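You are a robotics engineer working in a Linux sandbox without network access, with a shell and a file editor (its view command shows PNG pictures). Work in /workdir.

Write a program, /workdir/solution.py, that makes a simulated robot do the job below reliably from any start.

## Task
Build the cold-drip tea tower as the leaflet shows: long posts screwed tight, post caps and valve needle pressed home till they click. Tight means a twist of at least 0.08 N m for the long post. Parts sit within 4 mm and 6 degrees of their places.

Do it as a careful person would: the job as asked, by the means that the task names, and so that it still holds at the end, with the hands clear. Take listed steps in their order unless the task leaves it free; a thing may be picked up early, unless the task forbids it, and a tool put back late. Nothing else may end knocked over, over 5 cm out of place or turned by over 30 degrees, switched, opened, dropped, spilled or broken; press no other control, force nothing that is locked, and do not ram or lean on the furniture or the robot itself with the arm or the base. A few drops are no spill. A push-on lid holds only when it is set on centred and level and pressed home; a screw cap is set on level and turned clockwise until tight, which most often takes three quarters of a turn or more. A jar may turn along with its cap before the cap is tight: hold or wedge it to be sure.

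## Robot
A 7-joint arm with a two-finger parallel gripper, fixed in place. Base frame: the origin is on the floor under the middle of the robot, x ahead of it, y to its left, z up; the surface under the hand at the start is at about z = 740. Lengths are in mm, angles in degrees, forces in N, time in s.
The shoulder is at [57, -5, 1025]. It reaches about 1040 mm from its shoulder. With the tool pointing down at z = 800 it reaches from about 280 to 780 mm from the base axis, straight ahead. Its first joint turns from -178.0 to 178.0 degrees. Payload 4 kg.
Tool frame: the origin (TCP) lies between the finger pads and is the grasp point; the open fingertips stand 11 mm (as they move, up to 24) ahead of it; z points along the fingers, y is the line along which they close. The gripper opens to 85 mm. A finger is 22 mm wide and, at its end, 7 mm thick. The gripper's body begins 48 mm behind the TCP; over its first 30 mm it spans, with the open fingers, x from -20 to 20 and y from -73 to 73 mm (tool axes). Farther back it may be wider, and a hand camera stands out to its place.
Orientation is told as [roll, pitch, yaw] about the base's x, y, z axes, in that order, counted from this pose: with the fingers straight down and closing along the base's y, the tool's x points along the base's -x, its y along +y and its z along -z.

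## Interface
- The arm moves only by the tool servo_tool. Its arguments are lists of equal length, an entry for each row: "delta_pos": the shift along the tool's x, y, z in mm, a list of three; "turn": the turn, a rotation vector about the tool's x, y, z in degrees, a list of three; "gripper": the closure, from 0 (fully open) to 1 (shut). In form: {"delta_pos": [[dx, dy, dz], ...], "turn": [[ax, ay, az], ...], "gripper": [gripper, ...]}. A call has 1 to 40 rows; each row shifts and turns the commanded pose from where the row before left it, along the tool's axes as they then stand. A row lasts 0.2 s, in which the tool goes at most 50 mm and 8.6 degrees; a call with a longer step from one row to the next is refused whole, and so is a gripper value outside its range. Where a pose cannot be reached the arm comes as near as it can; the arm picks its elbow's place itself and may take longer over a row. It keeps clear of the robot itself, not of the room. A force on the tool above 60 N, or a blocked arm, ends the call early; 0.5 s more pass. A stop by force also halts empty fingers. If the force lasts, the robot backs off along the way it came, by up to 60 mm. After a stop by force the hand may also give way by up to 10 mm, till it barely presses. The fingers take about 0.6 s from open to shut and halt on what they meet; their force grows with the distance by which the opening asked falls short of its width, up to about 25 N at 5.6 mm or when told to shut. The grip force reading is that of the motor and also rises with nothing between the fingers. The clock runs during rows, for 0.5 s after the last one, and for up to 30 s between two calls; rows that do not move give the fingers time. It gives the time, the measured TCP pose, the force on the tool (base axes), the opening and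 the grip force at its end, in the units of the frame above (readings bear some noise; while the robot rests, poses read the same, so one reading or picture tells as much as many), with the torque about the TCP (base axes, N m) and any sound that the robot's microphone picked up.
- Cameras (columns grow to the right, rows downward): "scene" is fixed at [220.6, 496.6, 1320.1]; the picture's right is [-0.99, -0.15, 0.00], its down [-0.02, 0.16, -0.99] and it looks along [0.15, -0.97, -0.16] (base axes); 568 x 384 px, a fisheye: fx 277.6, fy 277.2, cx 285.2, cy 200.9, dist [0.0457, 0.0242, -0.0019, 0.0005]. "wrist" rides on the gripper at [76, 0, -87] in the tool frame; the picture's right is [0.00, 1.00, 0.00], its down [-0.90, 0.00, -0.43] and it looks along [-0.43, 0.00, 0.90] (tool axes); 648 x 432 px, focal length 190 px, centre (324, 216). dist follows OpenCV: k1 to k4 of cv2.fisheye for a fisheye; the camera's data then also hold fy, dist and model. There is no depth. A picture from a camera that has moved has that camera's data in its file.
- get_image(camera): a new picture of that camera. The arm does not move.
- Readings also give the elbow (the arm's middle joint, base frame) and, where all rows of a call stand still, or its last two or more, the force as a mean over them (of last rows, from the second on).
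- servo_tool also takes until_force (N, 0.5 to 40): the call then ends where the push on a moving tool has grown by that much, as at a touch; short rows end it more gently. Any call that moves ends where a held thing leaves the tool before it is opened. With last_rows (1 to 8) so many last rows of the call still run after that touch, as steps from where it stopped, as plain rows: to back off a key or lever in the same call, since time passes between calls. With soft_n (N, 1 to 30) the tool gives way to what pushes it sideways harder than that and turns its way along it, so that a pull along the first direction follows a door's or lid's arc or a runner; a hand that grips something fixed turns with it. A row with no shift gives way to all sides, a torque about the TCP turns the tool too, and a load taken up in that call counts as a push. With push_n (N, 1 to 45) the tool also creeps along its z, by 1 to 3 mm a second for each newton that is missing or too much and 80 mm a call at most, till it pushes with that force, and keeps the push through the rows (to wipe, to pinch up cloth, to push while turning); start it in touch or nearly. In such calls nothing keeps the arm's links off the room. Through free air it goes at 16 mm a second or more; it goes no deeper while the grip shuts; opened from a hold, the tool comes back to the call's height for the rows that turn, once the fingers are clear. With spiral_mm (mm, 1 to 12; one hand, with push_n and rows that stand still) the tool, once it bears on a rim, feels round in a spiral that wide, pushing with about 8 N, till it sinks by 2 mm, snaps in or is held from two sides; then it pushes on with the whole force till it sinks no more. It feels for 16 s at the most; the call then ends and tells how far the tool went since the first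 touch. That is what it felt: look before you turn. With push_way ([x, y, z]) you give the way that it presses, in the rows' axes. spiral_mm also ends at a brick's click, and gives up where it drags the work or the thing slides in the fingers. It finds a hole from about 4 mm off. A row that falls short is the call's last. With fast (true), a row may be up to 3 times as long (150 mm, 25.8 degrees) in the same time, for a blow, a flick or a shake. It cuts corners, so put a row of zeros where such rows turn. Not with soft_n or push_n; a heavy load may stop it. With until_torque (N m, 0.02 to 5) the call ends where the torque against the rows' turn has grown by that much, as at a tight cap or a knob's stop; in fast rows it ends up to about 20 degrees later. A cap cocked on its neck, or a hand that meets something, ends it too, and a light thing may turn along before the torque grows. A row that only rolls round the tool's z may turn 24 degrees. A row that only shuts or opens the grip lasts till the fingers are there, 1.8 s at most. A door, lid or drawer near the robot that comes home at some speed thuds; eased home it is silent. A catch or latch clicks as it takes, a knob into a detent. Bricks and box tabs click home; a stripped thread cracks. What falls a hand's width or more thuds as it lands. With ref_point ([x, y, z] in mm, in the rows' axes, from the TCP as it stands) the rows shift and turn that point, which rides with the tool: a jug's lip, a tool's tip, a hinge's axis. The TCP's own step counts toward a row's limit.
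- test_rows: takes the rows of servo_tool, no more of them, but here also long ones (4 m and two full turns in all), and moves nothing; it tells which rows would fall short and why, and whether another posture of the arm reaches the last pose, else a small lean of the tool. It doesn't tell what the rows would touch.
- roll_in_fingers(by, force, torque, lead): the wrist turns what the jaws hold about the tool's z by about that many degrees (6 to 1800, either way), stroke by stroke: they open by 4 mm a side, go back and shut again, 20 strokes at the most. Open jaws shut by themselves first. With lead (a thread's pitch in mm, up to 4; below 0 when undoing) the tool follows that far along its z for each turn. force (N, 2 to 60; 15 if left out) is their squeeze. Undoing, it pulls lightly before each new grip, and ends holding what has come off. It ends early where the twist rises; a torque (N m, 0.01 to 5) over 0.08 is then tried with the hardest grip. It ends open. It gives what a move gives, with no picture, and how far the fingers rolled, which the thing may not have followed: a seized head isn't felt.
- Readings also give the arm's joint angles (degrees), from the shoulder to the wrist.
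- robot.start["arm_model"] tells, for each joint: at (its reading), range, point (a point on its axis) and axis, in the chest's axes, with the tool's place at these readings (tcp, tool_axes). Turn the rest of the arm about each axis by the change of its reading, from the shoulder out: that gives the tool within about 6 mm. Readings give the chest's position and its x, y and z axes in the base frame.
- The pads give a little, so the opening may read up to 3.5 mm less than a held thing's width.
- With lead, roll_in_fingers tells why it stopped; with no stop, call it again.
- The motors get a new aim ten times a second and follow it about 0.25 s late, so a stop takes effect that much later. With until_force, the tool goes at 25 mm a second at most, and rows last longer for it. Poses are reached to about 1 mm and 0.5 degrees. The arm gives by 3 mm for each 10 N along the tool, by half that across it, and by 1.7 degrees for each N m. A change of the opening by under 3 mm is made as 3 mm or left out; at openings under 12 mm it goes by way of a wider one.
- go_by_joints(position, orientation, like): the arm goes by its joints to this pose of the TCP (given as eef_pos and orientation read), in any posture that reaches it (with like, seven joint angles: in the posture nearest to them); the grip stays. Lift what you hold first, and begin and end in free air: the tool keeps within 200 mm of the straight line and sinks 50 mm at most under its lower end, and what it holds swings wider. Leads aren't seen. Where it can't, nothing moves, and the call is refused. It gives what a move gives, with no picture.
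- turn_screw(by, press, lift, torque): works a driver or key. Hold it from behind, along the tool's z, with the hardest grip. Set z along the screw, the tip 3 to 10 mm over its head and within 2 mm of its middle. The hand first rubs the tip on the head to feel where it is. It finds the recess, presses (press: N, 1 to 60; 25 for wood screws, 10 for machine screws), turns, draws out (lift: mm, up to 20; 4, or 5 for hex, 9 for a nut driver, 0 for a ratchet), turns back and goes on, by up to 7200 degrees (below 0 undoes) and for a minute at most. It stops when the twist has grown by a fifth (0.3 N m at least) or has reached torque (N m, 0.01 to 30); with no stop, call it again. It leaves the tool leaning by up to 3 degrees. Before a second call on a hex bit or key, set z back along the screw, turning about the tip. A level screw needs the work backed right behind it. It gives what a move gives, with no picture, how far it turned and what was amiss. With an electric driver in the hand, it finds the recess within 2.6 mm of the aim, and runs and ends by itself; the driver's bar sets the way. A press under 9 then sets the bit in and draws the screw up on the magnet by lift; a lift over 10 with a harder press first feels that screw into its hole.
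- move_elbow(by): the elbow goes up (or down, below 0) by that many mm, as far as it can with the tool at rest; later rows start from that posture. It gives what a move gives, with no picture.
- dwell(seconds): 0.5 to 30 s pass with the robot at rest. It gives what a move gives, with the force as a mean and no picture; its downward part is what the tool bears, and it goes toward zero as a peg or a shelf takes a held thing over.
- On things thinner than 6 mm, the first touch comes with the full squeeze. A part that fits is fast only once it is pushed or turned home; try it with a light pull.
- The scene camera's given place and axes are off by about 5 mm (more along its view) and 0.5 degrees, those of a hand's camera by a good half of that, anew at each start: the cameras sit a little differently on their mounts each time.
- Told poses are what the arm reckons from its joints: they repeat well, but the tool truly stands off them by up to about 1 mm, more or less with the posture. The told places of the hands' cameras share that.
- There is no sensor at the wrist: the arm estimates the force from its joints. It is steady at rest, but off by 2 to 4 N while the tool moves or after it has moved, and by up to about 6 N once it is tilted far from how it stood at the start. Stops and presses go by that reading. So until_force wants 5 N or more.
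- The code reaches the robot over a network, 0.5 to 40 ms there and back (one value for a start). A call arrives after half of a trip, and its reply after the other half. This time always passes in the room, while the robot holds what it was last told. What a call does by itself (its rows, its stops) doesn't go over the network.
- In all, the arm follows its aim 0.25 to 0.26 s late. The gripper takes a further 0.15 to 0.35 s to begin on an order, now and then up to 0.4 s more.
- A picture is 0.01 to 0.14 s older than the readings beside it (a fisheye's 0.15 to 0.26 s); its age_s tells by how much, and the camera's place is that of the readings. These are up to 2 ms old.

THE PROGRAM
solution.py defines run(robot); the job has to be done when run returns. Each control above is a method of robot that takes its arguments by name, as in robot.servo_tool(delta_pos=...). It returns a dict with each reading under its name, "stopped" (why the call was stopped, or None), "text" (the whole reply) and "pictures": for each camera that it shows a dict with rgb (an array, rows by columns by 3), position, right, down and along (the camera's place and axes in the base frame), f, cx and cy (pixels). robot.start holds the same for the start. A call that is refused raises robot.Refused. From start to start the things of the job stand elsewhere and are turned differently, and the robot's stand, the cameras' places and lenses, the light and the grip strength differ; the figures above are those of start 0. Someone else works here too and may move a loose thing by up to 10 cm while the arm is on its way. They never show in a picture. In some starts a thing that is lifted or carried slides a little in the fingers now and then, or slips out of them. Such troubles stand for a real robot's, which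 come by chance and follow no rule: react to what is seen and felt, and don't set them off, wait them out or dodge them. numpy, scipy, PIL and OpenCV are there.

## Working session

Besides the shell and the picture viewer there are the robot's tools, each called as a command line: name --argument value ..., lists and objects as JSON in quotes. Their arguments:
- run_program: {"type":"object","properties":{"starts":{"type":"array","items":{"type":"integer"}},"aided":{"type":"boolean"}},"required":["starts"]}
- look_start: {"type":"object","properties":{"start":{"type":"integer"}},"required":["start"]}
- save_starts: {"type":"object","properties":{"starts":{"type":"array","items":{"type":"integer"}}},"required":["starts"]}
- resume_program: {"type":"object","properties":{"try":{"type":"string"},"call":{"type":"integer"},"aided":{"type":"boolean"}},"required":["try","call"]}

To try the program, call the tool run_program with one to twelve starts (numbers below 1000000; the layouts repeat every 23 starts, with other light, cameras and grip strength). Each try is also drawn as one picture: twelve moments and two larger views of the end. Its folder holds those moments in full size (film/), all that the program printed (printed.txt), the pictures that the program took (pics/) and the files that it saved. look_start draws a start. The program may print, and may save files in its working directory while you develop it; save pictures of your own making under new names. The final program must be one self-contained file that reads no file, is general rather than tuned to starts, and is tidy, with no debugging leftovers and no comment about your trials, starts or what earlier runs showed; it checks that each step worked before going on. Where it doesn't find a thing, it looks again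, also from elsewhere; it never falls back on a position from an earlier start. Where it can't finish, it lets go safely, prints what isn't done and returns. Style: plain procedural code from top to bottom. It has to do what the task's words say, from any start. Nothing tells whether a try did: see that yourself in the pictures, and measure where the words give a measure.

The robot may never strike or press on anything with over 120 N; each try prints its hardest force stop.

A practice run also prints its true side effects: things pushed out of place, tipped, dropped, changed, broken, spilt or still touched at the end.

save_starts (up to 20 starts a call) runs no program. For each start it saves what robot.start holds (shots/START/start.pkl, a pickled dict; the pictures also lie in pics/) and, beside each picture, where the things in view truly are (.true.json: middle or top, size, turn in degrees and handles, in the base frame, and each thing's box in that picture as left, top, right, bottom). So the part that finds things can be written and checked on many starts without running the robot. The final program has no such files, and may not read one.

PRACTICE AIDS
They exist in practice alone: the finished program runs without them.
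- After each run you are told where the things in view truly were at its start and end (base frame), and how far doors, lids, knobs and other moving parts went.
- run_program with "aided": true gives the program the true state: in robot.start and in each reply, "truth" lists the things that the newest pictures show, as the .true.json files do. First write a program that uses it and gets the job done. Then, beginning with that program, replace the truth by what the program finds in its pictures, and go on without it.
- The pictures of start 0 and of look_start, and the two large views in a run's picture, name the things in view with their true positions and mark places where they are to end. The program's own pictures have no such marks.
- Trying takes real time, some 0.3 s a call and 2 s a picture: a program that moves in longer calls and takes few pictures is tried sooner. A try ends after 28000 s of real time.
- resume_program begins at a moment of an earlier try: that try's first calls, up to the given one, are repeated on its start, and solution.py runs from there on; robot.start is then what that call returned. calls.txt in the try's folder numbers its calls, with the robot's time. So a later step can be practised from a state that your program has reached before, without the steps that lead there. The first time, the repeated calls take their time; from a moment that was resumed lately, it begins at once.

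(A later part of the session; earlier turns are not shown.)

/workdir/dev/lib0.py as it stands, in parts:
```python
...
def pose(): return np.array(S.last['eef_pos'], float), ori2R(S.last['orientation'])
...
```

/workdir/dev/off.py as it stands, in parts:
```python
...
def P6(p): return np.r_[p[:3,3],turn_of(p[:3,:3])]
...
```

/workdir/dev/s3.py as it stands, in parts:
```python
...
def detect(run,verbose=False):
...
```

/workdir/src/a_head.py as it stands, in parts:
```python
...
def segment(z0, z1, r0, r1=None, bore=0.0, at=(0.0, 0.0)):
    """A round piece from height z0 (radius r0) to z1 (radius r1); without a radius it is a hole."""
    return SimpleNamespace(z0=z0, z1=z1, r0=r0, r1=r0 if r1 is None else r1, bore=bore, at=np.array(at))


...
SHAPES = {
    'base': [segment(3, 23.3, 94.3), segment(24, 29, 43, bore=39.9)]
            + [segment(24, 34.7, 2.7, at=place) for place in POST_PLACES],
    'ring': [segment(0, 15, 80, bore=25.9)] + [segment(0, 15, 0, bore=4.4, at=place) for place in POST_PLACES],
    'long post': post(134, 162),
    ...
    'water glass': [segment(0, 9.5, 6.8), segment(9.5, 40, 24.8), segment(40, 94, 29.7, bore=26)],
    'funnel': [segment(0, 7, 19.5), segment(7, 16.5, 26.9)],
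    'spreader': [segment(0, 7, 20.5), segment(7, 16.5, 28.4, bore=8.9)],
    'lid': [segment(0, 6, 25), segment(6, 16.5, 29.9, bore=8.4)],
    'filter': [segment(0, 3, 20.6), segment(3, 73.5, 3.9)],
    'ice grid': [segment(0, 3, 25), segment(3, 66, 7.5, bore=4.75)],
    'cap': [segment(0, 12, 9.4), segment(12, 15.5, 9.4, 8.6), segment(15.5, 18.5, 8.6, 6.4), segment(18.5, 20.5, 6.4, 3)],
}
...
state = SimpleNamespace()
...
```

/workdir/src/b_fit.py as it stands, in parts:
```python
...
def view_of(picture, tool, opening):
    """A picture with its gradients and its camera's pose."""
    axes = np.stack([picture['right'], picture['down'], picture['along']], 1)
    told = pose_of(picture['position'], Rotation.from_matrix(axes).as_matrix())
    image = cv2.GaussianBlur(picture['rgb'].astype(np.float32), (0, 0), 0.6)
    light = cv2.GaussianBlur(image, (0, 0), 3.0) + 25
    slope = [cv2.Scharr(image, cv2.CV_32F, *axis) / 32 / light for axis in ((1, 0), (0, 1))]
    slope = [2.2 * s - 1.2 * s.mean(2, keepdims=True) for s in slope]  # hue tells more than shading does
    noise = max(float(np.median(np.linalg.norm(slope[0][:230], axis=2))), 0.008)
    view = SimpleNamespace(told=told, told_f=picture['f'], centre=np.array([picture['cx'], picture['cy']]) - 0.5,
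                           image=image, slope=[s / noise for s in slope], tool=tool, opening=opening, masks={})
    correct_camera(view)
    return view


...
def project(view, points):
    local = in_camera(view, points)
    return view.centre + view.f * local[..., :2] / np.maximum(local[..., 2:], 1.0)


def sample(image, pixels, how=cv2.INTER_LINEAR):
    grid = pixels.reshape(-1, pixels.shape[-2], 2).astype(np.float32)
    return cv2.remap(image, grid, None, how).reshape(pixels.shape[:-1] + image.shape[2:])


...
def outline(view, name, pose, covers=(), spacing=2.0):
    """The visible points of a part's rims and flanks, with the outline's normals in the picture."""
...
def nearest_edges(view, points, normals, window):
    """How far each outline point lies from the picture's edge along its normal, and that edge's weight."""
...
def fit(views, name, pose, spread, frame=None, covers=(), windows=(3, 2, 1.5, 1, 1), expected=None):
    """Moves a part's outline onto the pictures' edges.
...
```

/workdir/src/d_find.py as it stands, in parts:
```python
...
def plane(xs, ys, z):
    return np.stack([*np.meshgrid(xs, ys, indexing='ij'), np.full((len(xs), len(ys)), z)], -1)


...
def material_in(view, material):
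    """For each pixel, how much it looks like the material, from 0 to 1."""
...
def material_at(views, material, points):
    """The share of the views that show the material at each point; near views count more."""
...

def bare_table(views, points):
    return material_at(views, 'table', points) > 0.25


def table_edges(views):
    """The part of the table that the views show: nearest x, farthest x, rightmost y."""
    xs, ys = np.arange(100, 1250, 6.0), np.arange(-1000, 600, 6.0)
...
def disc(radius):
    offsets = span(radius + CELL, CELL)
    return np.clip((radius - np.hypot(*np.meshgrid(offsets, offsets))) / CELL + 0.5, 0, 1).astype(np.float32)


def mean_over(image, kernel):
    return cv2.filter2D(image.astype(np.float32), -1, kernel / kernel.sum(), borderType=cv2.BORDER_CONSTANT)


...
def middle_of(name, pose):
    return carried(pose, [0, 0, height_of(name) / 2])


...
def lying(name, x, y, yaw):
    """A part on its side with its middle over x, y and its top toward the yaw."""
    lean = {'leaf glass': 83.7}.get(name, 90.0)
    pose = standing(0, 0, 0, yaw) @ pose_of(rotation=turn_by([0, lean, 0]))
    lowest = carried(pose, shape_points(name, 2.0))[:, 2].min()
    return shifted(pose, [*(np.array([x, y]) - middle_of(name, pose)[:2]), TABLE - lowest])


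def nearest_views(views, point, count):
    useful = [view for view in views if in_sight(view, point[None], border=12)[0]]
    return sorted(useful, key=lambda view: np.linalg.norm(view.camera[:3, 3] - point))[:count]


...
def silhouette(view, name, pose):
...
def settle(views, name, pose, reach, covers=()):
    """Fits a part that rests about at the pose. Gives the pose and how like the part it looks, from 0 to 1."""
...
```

View /workdir/v/a.png

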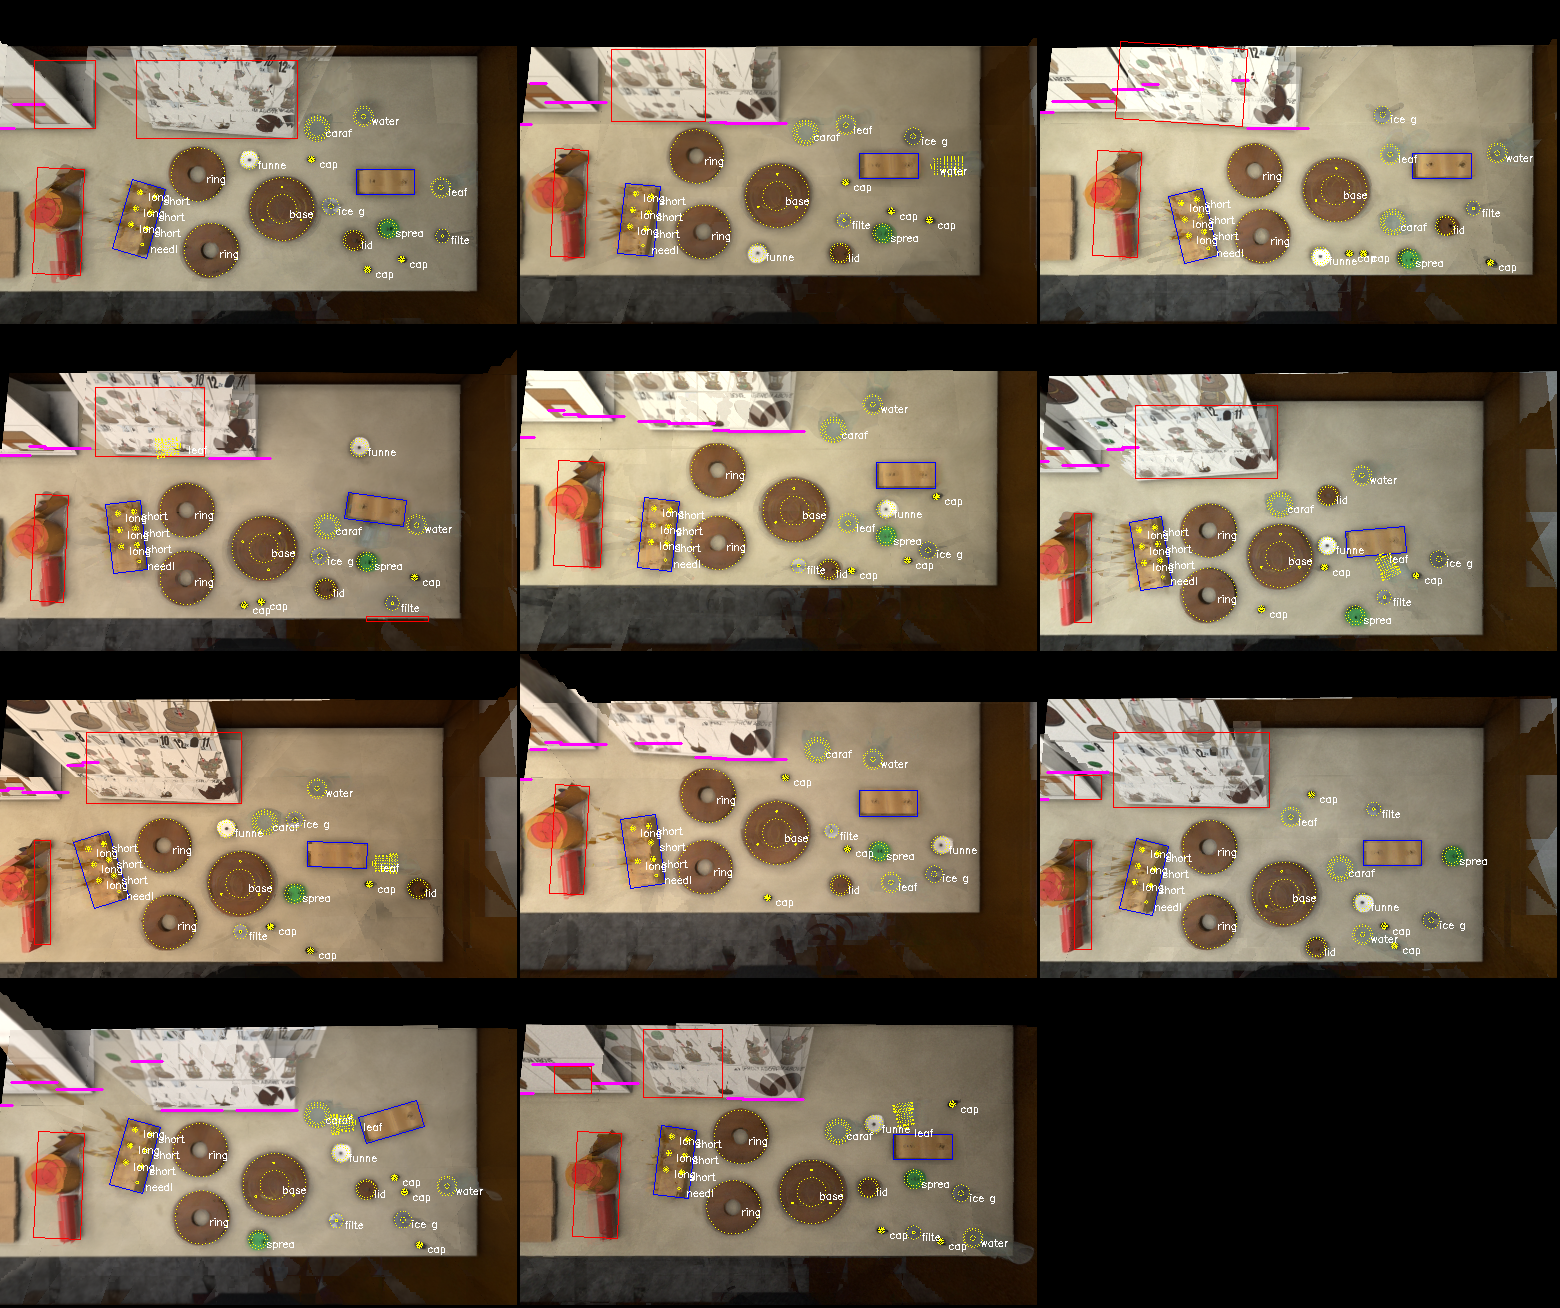

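```bash
cd /workdir && python - <<'E'
s=open('src/d_find.py').read()
s=s.replace('''def bare_table(views, points):
    return material_at(views, 'table', points) > 0.25
''','''def bare_table(views, points):
    """Where the table shows on a grid of points; specks and prints of its colour do not count."""
    bare = cv2.morphologyEx((material_at(views, 'table', points) > 0.25).astype(np.uint8), cv2.MORPH_OPEN, np.ones((3, 3)))
    _, labels, sizes, _ = cv2.connectedComponentsWithStats(bare, connectivity=4)
    return (bare > 0) & (sizes[labels, cv2.CC_STAT_AREA] > 0.15 * bare.sum())
''')
open('src/d_find.py','w').write(s)
E
cat > dev/s5.py <<'E'
exec(open('/workdir/dev/s3.py').read().split("if __name__")[0])
import warnings;warnings.simplefilter('ignore')
def reslope(v,g,sig,add,k):
    image=(v.image/255)**g*255
    light=cv2.GaussianBlur(image,(0,0),sig)+add
    slope=[cv2.Scharr(image,cv2.CV_32F,*a)/32/light for a in ((1,0),(0,1))]
    slope=[k*s-(k-1)*s.mean(2,keepdims=True) for s in slope]
    n=float(np.median(np.linalg.norm(slope[0][:230],axis=2)));v.slope=[s/n for s in slope];return n
for s in (28,39,32):
    im,vs=detect(f'014_start{s}')
    for g,sig,add,k in ((1,3,25,2.2),(1,8,40,2.2),(1,8,40,1),(1.5,8,25,2.2),(2.2,8,15,2.2)):
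        n=[reslope(v,g,sig,add,k) for v in vs];out=[]
        for name in ('long post','ring','cap','funnel','lid','carafe','filter'):
            D=[];sh=[]
            for t in state.things:
                if t.name!=name: continue
                near=nearest_views(vs,middle_of(name,t.pose),4);p,share=fit(near,name,t.pose,np.array([2,2,0,0,0,1]),windows=(1.5,1,1));sh.append(share)
                for v in near:
                    P,N=outline(v,name,p);d,w=nearest_edges(v,P,N,1.5);m=silhouette(v,name,p).astype(np.float32);q=project(v,P)[None]
                    sg=(sample(m,q-2*N)-sample(m,q+2*N))[0];ok=(abs(sg)>.9)&(w>.5);D+=list((d*sg)[ok])
            out.append(f'{name[:4]} {np.mean(sh):.2f} {np.median(D):+.2f}')
        print('  >>',g,sig,add,k,'%.4f'%np.mean(n),*out,sep=' | ')
E
python dev/s5.py | grep -v "     base"
```

```text
014_start28 14s [ 376. 1018. -634.] [-2.42  0.14  0.44  0.22  0.13 -0.06 -0.83] 0.33 []
  >> | 1 | 3 | 25 | 2.2 | 0.0131 | long 0.49 -0.58 | ring 0.86 -0.13 | cap 0.73 -0.50 | funn 0.79 -0.01 | lid 0.79 -0.18 | cara 0.47 +0.07 | filt 0.71 +0.01
  >> | 1 | 8 | 40 | 2.2 | 0.0115 | long 0.61 -0.50 | ring 0.87 -0.07 | cap 0.83 -0.39 | funn 0.79 -0.07 | lid 0.80 -0.13 | cara 0.47 +0.10 | filt 0.73 +0.01
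  >> | 1 | 8 | 40 | 1 | 0.0092 | long 0.69 -0.40 | ring 0.86 -0.06 | cap 0.84 -0.39 | funn 0.79 -0.06 | lid 0.79 -0.10 | cara 0.45 +0.09 | filt 0.72 +0.02
  >> | 1.5 | 8 | 25 | 2.2 | 0.0159 | long 0.79 -0.28 | ring 0.91 +0.03 | cap 0.98 -0.19 | funn 0.78 -0.16 | lid 0.80 -0.05 | cara 0.47 +0.12 | filt 0.75 -0.03
  >> | 2.2 | 8 | 15 | 2.2 | 0.0206 | long 0.80 -0.10 | ring 0.90 +0.15 | cap 1.00 +0.03 | funn 0.76 -0.32 | lid 0.80 +0.08 | cara 0.48 +0.21 | filt 0.76 -0.01
014_start39 15s [ 328. 1024. -628.] [ 0.95  3.38 -0.06 -0.23  0.32  0.   -0.72] 0.38 []
  >> | 1 | 3 | 25 | 2.2 | 0.0098 | long 0.42 -0.24 | ring 0.86 -0.15 | cap 0.59 -0.58 | funn 0.82 +0.17 | lid 0.69 -0.23 | cara 0.52 +0.11 | filt 0.73 +0.16
  >> | 1 | 8 | 40 | 2.2 | 0.0086 | long 0.48 -0.50 | ring 0.87 -0.10 | cap 0.74 -0.46 | funn 0.82 +0.10 | lid 0.74 -0.15 | cara 0.52 +0.13 | filt 0.75 +0.16
  >> | 1 | 8 | 40 | 1 | 0.0070 | long 0.56 -0.50 | ring 0.85 -0.08 | cap 0.74 -0.46 | funn 0.82 +0.09 | lid 0.74 -0.13 | cara 0.51 +0.17 | filt 0.74 +0.17
  >> | 1.5 | 8 | 25 | 2.2 | 0.0122 | long 0.70 -0.36 | ring 0.90 +0.00 | cap 0.96 -0.25 | funn 0.81 +0.00 | lid 0.75 -0.06 | cara 0.53 +0.17 | filt 0.77 +0.12
  >> | 2.2 | 8 | 15 | 2.2 | 0.0161 | long 0.77 -0.12 | ring 0.91 +0.13 | cap 1.00 +0.02 | funn 0.80 -0.10 | lid 0.69 +0.08 | cara 0.53 +0.23 | filt 0.81 +0.07
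014_start32 15s [ 226.  928. -526.] [ 3.75  3.32 -2.48 -0.01  0.09 -0.11 -0.14] 0.20 []
  >> | 1 | 3 | 25 | 2.2 | 0.0111 | long 0.83 -0.30 | ring 0.94 -0.06 | cap 0.99 -0.19 | funn 0.83 -0.13 | lid 0.83 -0.09 | cara 0.67 +0.02 | filt 0.79 -0.16
  >> | 1 | 8 | 40 | 2.2 | 0.0095 | long 0.86 -0.23 | ring 0.94 -0.03 | cap 0.99 -0.13 | funn 0.82 -0.16 | lid 0.84 -0.05 | cara 0.67 +0.02 | filt 0.80 -0.15
  >> | 1 | 8 | 40 | 1 | 0.0078 | long 0.87 -0.20 | ring 0.92 -0.02 | cap 0.99 -0.13 | funn 0.82 -0.17 | lid 0.85 -0.05 | cara 0.67 +0.03 | filt 0.79 -0.15
  >> | 1.5 | 8 | 25 | 2.2 | 0.0126 | long 0.85 -0.14 | ring 0.94 +0.01 | cap 1.00 -0.03 | funn 0.82 -0.20 | lid 0.85 -0.01 | cara 0.68 +0.04 | filt 0.79 -0.15
  >> | 2.2 | 8 | 15 | 2.2 | 0.0159 | long 0.83 -0.06 | ring 0.94 +0.06 | cap 1.00 +0.09 | funn 0.80 -0.27 | lid 0.82 +0.04 | cara 0.69 +0.06 | filt 0.79 -0.12
```

```bash
cd /workdir && python - <<'E'
s=open('src/b_fit.py').read()
a=s.index("    image = cv2.GaussianBlur(picture");b=s.index("    view = SimpleNamespace(told")
s=s[:a]+'''    image = cv2.GaussianBlur(picture['rgb'].astype(np.float32), (0, 0), 0.6)
    linear = cv2.GaussianBlur(picture['rgb'].astype(np.float32) ** 2 / 255, (0, 0), 0.6)
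    light = cv2.GaussianBlur(linear, (0, 0), 8.0) + 15
    slope = [cv2.Scharr(linear, cv2.CV_32F, *axis) / 32 / light for axis in ((1, 0), (0, 1))]
    slope = [2.2 * s - 1.2 * s.mean(2, keepdims=True) for s in slope]  # hue tells more than shading does
    noise = max(float(np.median(np.linalg.norm(slope[0][:230], axis=2))), 0.014)
'''+s[b:]
open('src/b_fit.py','w').write(s)
s=open('src/a_head.py').read()
s=s.replace("23.3, 94.3)","23.3, 94.5)").replace("16.5, 26.9","16.5, 27").replace("16.5, 28.4","16.5, 28.5").replace("16.5, 29.9","16.5, 30").replace("3, 20.6), segment(3, 73.5, 3.9)","3, 20.5), segment(3, 73.5, 4)").replace("segment(0, 12, 9.4), segment(12, 15.5, 9.4, 8.6)","segment(0, 12, 9.5), segment(12, 15.5, 9.5, 8.6)").replace("bore=25.9","bore=26")
open('src/a_head.py','w').write(s)
E
python dev/s3.py; cat > dev/s6.py <<'E'
exec(open('/workdir/dev/s3.py').read().split("if __name__")[0])
import warnings;warnings.simplefilter('ignore')
im,vs=detect('014_start33')
for o in state.options:
    if o.name=='long post': print(P6(o.pose),o.likeness)
E
python dev/s6.py | tail -11
```

```text
014_start23 14s [ 274.  982. -634.] [ 1.17 -2.34  3.94 -0.04 -0.21 -0.24 -0.46] 0.23 []
     base 0.80/0.15 ring 0.84/0.08 long po 0.77/0.05 short p 0.53/0.36 needle 0.75/0.13 carafe 0.79/0.21 leaf gl 0.74/0.39 water g 0.78/0.36 funnel 0.83/0.31 spreade 0.79/0.13 lid 0.85/0.10 filter 0.72/0.32 ice gri 0.83/0.40 cap 0.98/0.20
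014_start24 14s [ 322. 1018. -580.] [ 1.31  0.45  0.56 -0.14 -0.01 -0.05  0.36] 0.24 []
     base 0.84/0.13 ring 0.91/0.11 long po 0.67/0.04 short p 0.63/0.32 needle 0.74/0.09 carafe 0.80/0.24 leaf gl 0.74/0.24 water g 0.61/0.35 funnel 0.72/0.34 spreade 0.89/0.15 lid 0.81/0.16 filter 0.72/0.33 ice gri 0.72/0.38 cap 0.95/0.12
014_start26 14s [ 322. 1018. -676.] [ 0.42 -2.2   3.03 -0.12  0.41 -0.03 -0.3 ] 0.20 []
     base 0.78/0.18 ring 0.92/0.12 long po 0.77/0.05 short p 0.65/0.38 needle 0.57/0.14 carafe 0.99/0.30 leaf gl 0.91/0.44 water g 0.75/0.42 funnel 0.74/0.34 spreade 0.85/0.20 lid 0.78/0.10 filter 0.74/0.35 ice gri 0.72/0.34 cap 0.82/0.09
014_start27 14s [ 268.  982. -592.] [-3.32 -2.08  3.11  0.26 -0.28  0.26  0.24] 0.20 ['MISS leaf glass [ 529. -297.  767.] 629']
     base 0.83/0.15 ring 0.94/0.09 long po 0.76/0.05 short p 0.64/0.35 needle 0.78/0.10 carafe 0.92/0.23 leaf gl 0.23/0.43 water g 0.81/0.29 funnel 0.79/0.38 spreade 0.82/0.15 lid 0.84/0.08 filter 0.70/0.32 ice gri 0.80/0.36 cap 0.99/0.21
014_start28 12s [ 376. 1018. -634.] [-2.55 -0.1  -0.24  0.17  0.13 -0.06 -0.52] 0.23 []
     base 0.84/0.12 ring 0.91/0.09 long po 0.75/0.05 short p 0.62/0.36 needle 0.70/0.10 carafe 0.73/0.24 leaf gl 0.72/0.29 water g 0.64/0.42 funnel 0.77/0.37 spreade 0.81/0.12 lid 0.81/0.12 filter 0.76/0.25 ice gri 0.67/0.40 cap 0.92/0.13
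014_start31 13s [ 226.  928. -526.] [ 2.03  0.33 -1.06  0.02  0.19 -0.39  0.18] 0.22 []
     base 0.82/0.18 ring 0.94/0.10 long po 0.78/0.35 short p 0.66/0.36 needle 0.73/0.15 carafe 0.90/0.21 leaf gl 0.67/0.37 water g 0.70/0.26 funnel 0.75/0.34 spreade 0.86/0.20 lid 0.84/0.12 filter 0.79/0.29 ice gri 0.78/0.36 cap 0.93/0.18
014_start32 13s [ 226.  928. -526.] [ 3.72  3.23 -2.9  -0.01  0.1  -0.11 -0.01] 0.19 []
     base 0.82/0.18 ring 0.94/0.12 long po 0.82/0.05 short p 0.69/0.42 needle 0.77/0.13 carafe 0.98/0.29 leaf gl 0.80/0.44 water g 0.85/0.35 funnel 0.80/0.42 spreade 0.86/0.17 lid 0.84/0.10 filter 0.81/0.35 ice gri 0.87/0.40 cap 0.95/0.25
014_start33 13s [ 376. 1018. -580.] [ 0.42 -1.83  5.87 -0.29  0.02  0.23 -0.16] 0.23 ['only 2 long post']
     base 0.85/0.13 ring 0.82/0.10 long po 0.76/0.05 short p 0.61/0.30 needle 0.75/0.08 carafe 0.67/0.20 leaf gl 0.75/0.33 water g 0.66/0.30 funnel 0.75/0.35 spreade 0.80/0.13 lid 0.82/0.08 filter 0.76/0.27 ice gri 0.73/0.33 cap 0.99/0.07
014_start34 13s [ 226.  928. -526.] [ 0.46 -0.39 -4.16 -0.09  0.25 -0.14  0.11] 0.21 []
     base 0.84/0.15 ring 0.92/0.11 long po 0.70/0.34 short p 0.66/0.35 needle 0.75/0.11 carafe 0.87/0.26 leaf gl 0.83/0.44 water g 0.69/0.39 funnel 0.76/0.40 spreade 0.85/0.16 lid 0.87/0.09 filter 0.77/0.39 ice gri 0.81/0.39 cap 1.00/0.24
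014_start39 13s [ 328. 1024. -628.] [ 0.72  2.95 -1.06 -0.26  0.33  0.01 -0.28] 0.27 []
     base 0.84/0.17 ring 0.90/0.10 long po 0.64/0.06 short p 0.61/0.32 needle 0.75/0.12 carafe 0.72/0.20 leaf gl 0.50/0.40 water g 0.64/0.23 funnel 0.79/0.37 spreade 0.83/0.14 lid 0.72/0.09 filter 0.73/0.25 ice gri 0.73/0.38 cap 0.97/0.09
014_start41 14s [ 322. 1018. -676.] [ 2.55 -1.61 -2.83  0.   -0.4   0.14 -0.24] 0.18 []
     base 0.79/0.14 ring 0.90/0.07 long po 0.70/0.07 short p 0.58/0.35 needle 0.76/0.07 carafe 0.94/0.25 leaf gl 0.54/0.37 water g 0.61/0.25 funnel 0.81/0.35 spreade 0.79/0.15 lid 0.87/0.10 filter 0.79/0.31 ice gri 0.78/0.38 cap 0.88/0.10
     base 0.85/0.13 ring 0.82/0.10 long po 0.76/0.05 short p 0.61/0.30 needle 0.75/0.08 carafe 0.67/0.20 leaf gl 0.75/0.33 water g 0.66/0.30 funnel 0.75/0.35 spreade 0.80/0.13 lid 0.82/0.08 filter 0.76/0.27 ice gri 0.73/0.33 cap 0.99/0.07
[628.41 463.01 746.     0.    -0.     0.  ] 0.7608288451225449
[ 741.92 -576.77  746.     -0.     -0.     -0.  ] 0.042649678014152745
[529.55 448.52 746.    -0.    -0.    -0.  ] 0.7701960024931694
[ 656.06 -581.56  746.     -0.     -0.     -0.  ] 0.03064129431877918
[ 647.12 -582.    746.     -0.      0.     -0.  ] 0.03806948876087615
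[ 683.13 -578.27  746.     -0.     -0.     -0.  ] 0.02240215577723686
[ 391.24 -581.35  746.     -0.      0.     -0.  ] 0.03526704879098152
[ 772.1  -575.83  746.      0.      0.     -0.  ] 0.046958105679640046
[ 716.45 -581.45  746.     -0.     -0.     -0.  ] 0.03217662145321808
[ 592.04 -581.97  746.     -0.      0.     -0.  ] 0.03565884002516263
```

```bash
cd /workdir && cat > dev/s6.py <<'E'
exec(open('/workdir/dev/s3.py').read().split("if __name__")[0])
import warnings;warnings.simplefilter('ignore')
im,vs=detect('014_start27')
for o in state.options:
    if o.name=='leaf glass': print(middle_of(o.name,o.pose),o.pose[:3,2],o.likeness)
near=nearest_views(vs,np.array([529,-297,767.]),4);p=lying('leaf glass',529,-297,160);print(settle(near,'leaf glass',p,3))
xs=np.arange(800,280,-3.);ys=np.arange(200,-600,-3.)
m=material_at(vs,'glass',plane(xs,ys,768))
cv2.imwrite('v/a.png',np.hstack([m*255,mean_over(m,disc(30))*255]+[cv2.resize(material_in(v,'glass')*255,(260,len(xs))) for v in near]))
E
python dev/s6.py | tail -18
```

```text
014_start27 15s [ 268.  982. -592.] [-3.32 -2.08  3.11  0.26 -0.28  0.26  0.24] 0.20 ['MISS leaf glass [ 529. -297.  767.] 629']
     base 0.83/0.15 ring 0.94/0.09 long po 0.76/0.05 short p 0.64/0.35 needle 0.78/0.10 carafe 0.92/0.23 leaf gl 0.23/0.43 water g 0.81/0.29 funnel 0.79/0.38 spreade 0.82/0.15 lid 0.84/0.08 filter 0.70/0.32 ice gri 0.80/0.36 cap 0.99/0.21
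[ 557.59 -447.98  776.  ] [-0.  0.  1.] 0.43494571389191816
[ 557.23 -177.77  776.  ] [ 0. -0.  1.] 0.21690447319663164
[ 523.1  -297.88  776.  ] [-0. -0.  1.] 0.19767946370397627
[ 551.28 -184.24  776.  ] [-0.  0.  1.] 0.19843156180507748
[780.42 280.02 776.  ] [0. 0. 1.] 0.23333486338153195
[ 554.8  -184.07  767.56] [0.56 0.82 0.11] 0.23940167249449293
[ 534.84 -299.29  767.56] [ 0.98 -0.16  0.11] 0.23301596097060645
[ 560.55 -445.55  767.56] [0.5  0.86 0.11] 0.2444046764593376
[784.32 203.57 767.56] [-0.87  0.48  0.11] 0.19006661553143034
[ 548.81 -171.87  767.56] [0.85 0.52 0.11] 0.2026404355242758
[ 554.53 -187.48  767.56] [-0.94  0.34  0.11] 0.26266104514569283
[781.04 284.89 767.56] [ 0.34 -0.93  0.11] 0.1761209859212989
(array([[  -0.1 ,   -0.33,   -0.94,  562.54],
       [   0.04,   -0.95,    0.32, -309.16],
       [  -0.99,   -0.  ,    0.11,  763.61],
       [   0.  ,    0.  ,    0.  ,    1.  ]]), np.float64(0.686923846448195))[ WARN:0@15.831] global loadsave.cpp:1063 imwrite_ Unsupported depth image for selected encoder is fallbacked to CV_8U.
```

View /workdir/v/a.png

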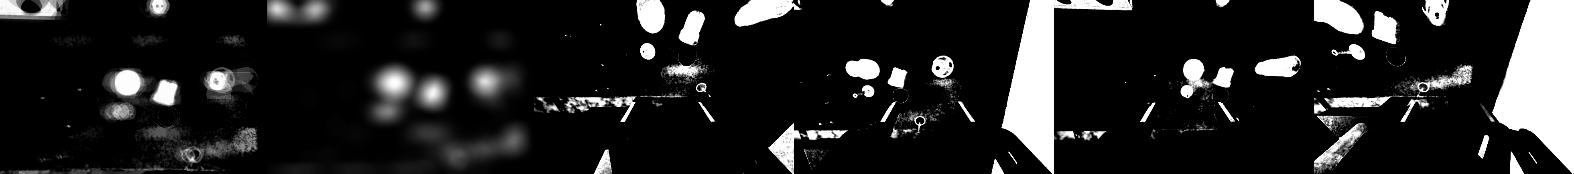

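```bash
cd /workdir && ls -la . src dev runs | head -120 && wc -l src/*.py
```

```text
.:
total 64
drwxr-xr-x  9 agent agent  4096 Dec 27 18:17 .
drwxr-xr-x 22 root  root   4096 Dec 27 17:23 ..
drwxr-xr-x  2 agent agent  4096 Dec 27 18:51 dev
drwxr-xr-x  2 agent agent  4096 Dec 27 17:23 pics
drwxr-xr-x 28 agent agent  4096 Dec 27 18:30 runs
drwxr-xr-x 28 agent agent  4096 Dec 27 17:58 shots
-rw-r--r--  1 agent agent 27622 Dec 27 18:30 solution.py
drwxr-xr-x  2 agent agent  4096 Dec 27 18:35 src
drwxr-xr-x  3 agent agent  4096 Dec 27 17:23 start0
drwxr-xr-x  2 agent agent  4096 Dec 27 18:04 v

dev:
total 108
drwxr-xr-x 2 agent agent 4096 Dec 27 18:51 .
drwxr-xr-x 9 agent agent 4096 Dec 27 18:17 ..
-rw-r--r-- 1 agent agent  638 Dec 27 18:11 crop.py
-rw-r--r-- 1 agent agent  758 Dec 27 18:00 geo.py
-rw-r--r-- 1 agent agent  184 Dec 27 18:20 k2.npy
-rw-r--r-- 1 agent agent  731 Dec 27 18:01 kin.py
-rw-r--r-- 1 agent agent  752 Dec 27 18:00 leaf.py
-rw-r--r-- 1 agent agent 5007 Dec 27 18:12 lib0.py
-rw-r--r-- 1 agent agent  481 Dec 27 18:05 m1.py
-rw-r--r-- 1 agent agent 1072 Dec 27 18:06 m2.py
-rw-r--r-- 1 agent agent  651 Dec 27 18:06 m3.py
-rw-r--r-- 1 agent agent 3966 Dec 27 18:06 meas.py
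-rw-r--r-- 1 agent agent  516 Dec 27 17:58 mont.py
-rw-r--r-- 1 agent agent  609 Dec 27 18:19 o1.py
-rw-r--r-- 1 agent agent  599 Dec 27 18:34 o2.py
-rw-r--r-- 1 agent agent 4451 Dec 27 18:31 off.py
-rw-r--r-- 1 agent agent  651 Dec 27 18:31 s1.py
-rw-r--r-- 1 agent agent 1749 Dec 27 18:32 s2.py
-rw-r--r-- 1 agent agent 2725 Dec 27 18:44 s3.py
-rw-r--r-- 1 agent agent  895 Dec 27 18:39 s4.py
-rw-r--r-- 1 agent agent 1403 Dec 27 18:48 s5.py
-rw-r--r-- 1 agent agent  605 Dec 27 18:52 s6.py
-rw-r--r-- 1 agent agent 1111 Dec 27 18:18 t1.py
-rw-r--r-- 1 agent agent  404 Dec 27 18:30 t2.py
-rw-r--r-- 1 agent agent  482 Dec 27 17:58 tr.py

runs:
total 112
drwxr-xr-x 28 agent agent 4096 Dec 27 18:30 .
drwxr-xr-x  9 agent agent 4096 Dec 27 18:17 ..
drwxr-xr-x  3 agent agent 4096 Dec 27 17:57 002_start1
drwxr-xr-x  4 agent agent 4096 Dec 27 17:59 004_start0
drwxr-xr-x  4 agent agent 4096 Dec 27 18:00 005_start0
drwxr-xr-x  4 agent agent 4096 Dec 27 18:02 006_start2
drwxr-xr-x  4 agent agent 4096 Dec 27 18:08 007_start2
drwxr-xr-x  4 agent agent 4096 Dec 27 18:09 008_start2
drwxr-xr-x  4 agent agent 4096 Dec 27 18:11 009_start2
drwxr-xr-x  4 agent agent 4096 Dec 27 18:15 010_start2
drwxr-xr-x  4 agent agent 4096 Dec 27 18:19 011_start2
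drwxr-xr-x  4 agent agent 4096 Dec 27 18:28 012_start0
drwxr-xr-x  4 agent agent 4096 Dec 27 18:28 012_start1
drwxr-xr-x  4 agent agent 4096 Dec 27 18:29 013_start0
drwxr-xr-x  4 agent agent 4096 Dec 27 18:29 013_start1
drwxr-xr-x  4 agent agent 4096 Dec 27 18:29 013_start4
drwxr-xr-x  4 agent agent 4096 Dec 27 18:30 014_start23
drwxr-xr-x  4 agent agent 4096 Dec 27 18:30 014_start24
drwxr-xr-x  4 agent agent 4096 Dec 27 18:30 014_start26
drwxr-xr-x  4 agent agent 4096 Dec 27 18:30 014_start27
drwxr-xr-x  4 agent agent 4096 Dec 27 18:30 014_start28
drwxr-xr-x  4 agent agent 4096 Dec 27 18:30 014_start31
drwxr-xr-x  4 agent agent 4096 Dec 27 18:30 014_start32
drwxr-xr-x  4 agent agent 4096 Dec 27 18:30 014_start33
drwxr-xr-x  4 agent agent 4096 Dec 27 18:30 014_start34
drwxr-xr-x  4 agent agent 4096 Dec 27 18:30 014_start39
drwxr-xr-x  4 agent agent 4096 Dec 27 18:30 014_start40
drwxr-xr-x  4 agent agent 4096 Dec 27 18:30 014_start41

src:
total 56
drwxr-xr-x 2 agent agent  4096 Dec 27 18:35 .
drwxr-xr-x 9 agent agent  4096 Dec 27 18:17 ..
-rw-r--r-- 1 agent agent  3688 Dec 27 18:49 a_head.py
-rw-r--r-- 1 agent agent 13466 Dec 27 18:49 b_fit.py
-rw-r--r-- 1 agent agent 10603 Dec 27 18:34 c_move.py
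-rw-r--r-- 1 agent agent 14152 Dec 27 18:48 d_find.py
  104 src/a_head.py
  255 src/b_fit.py
  237 src/c_move.py
  276 src/d_find.py
  872 total
```

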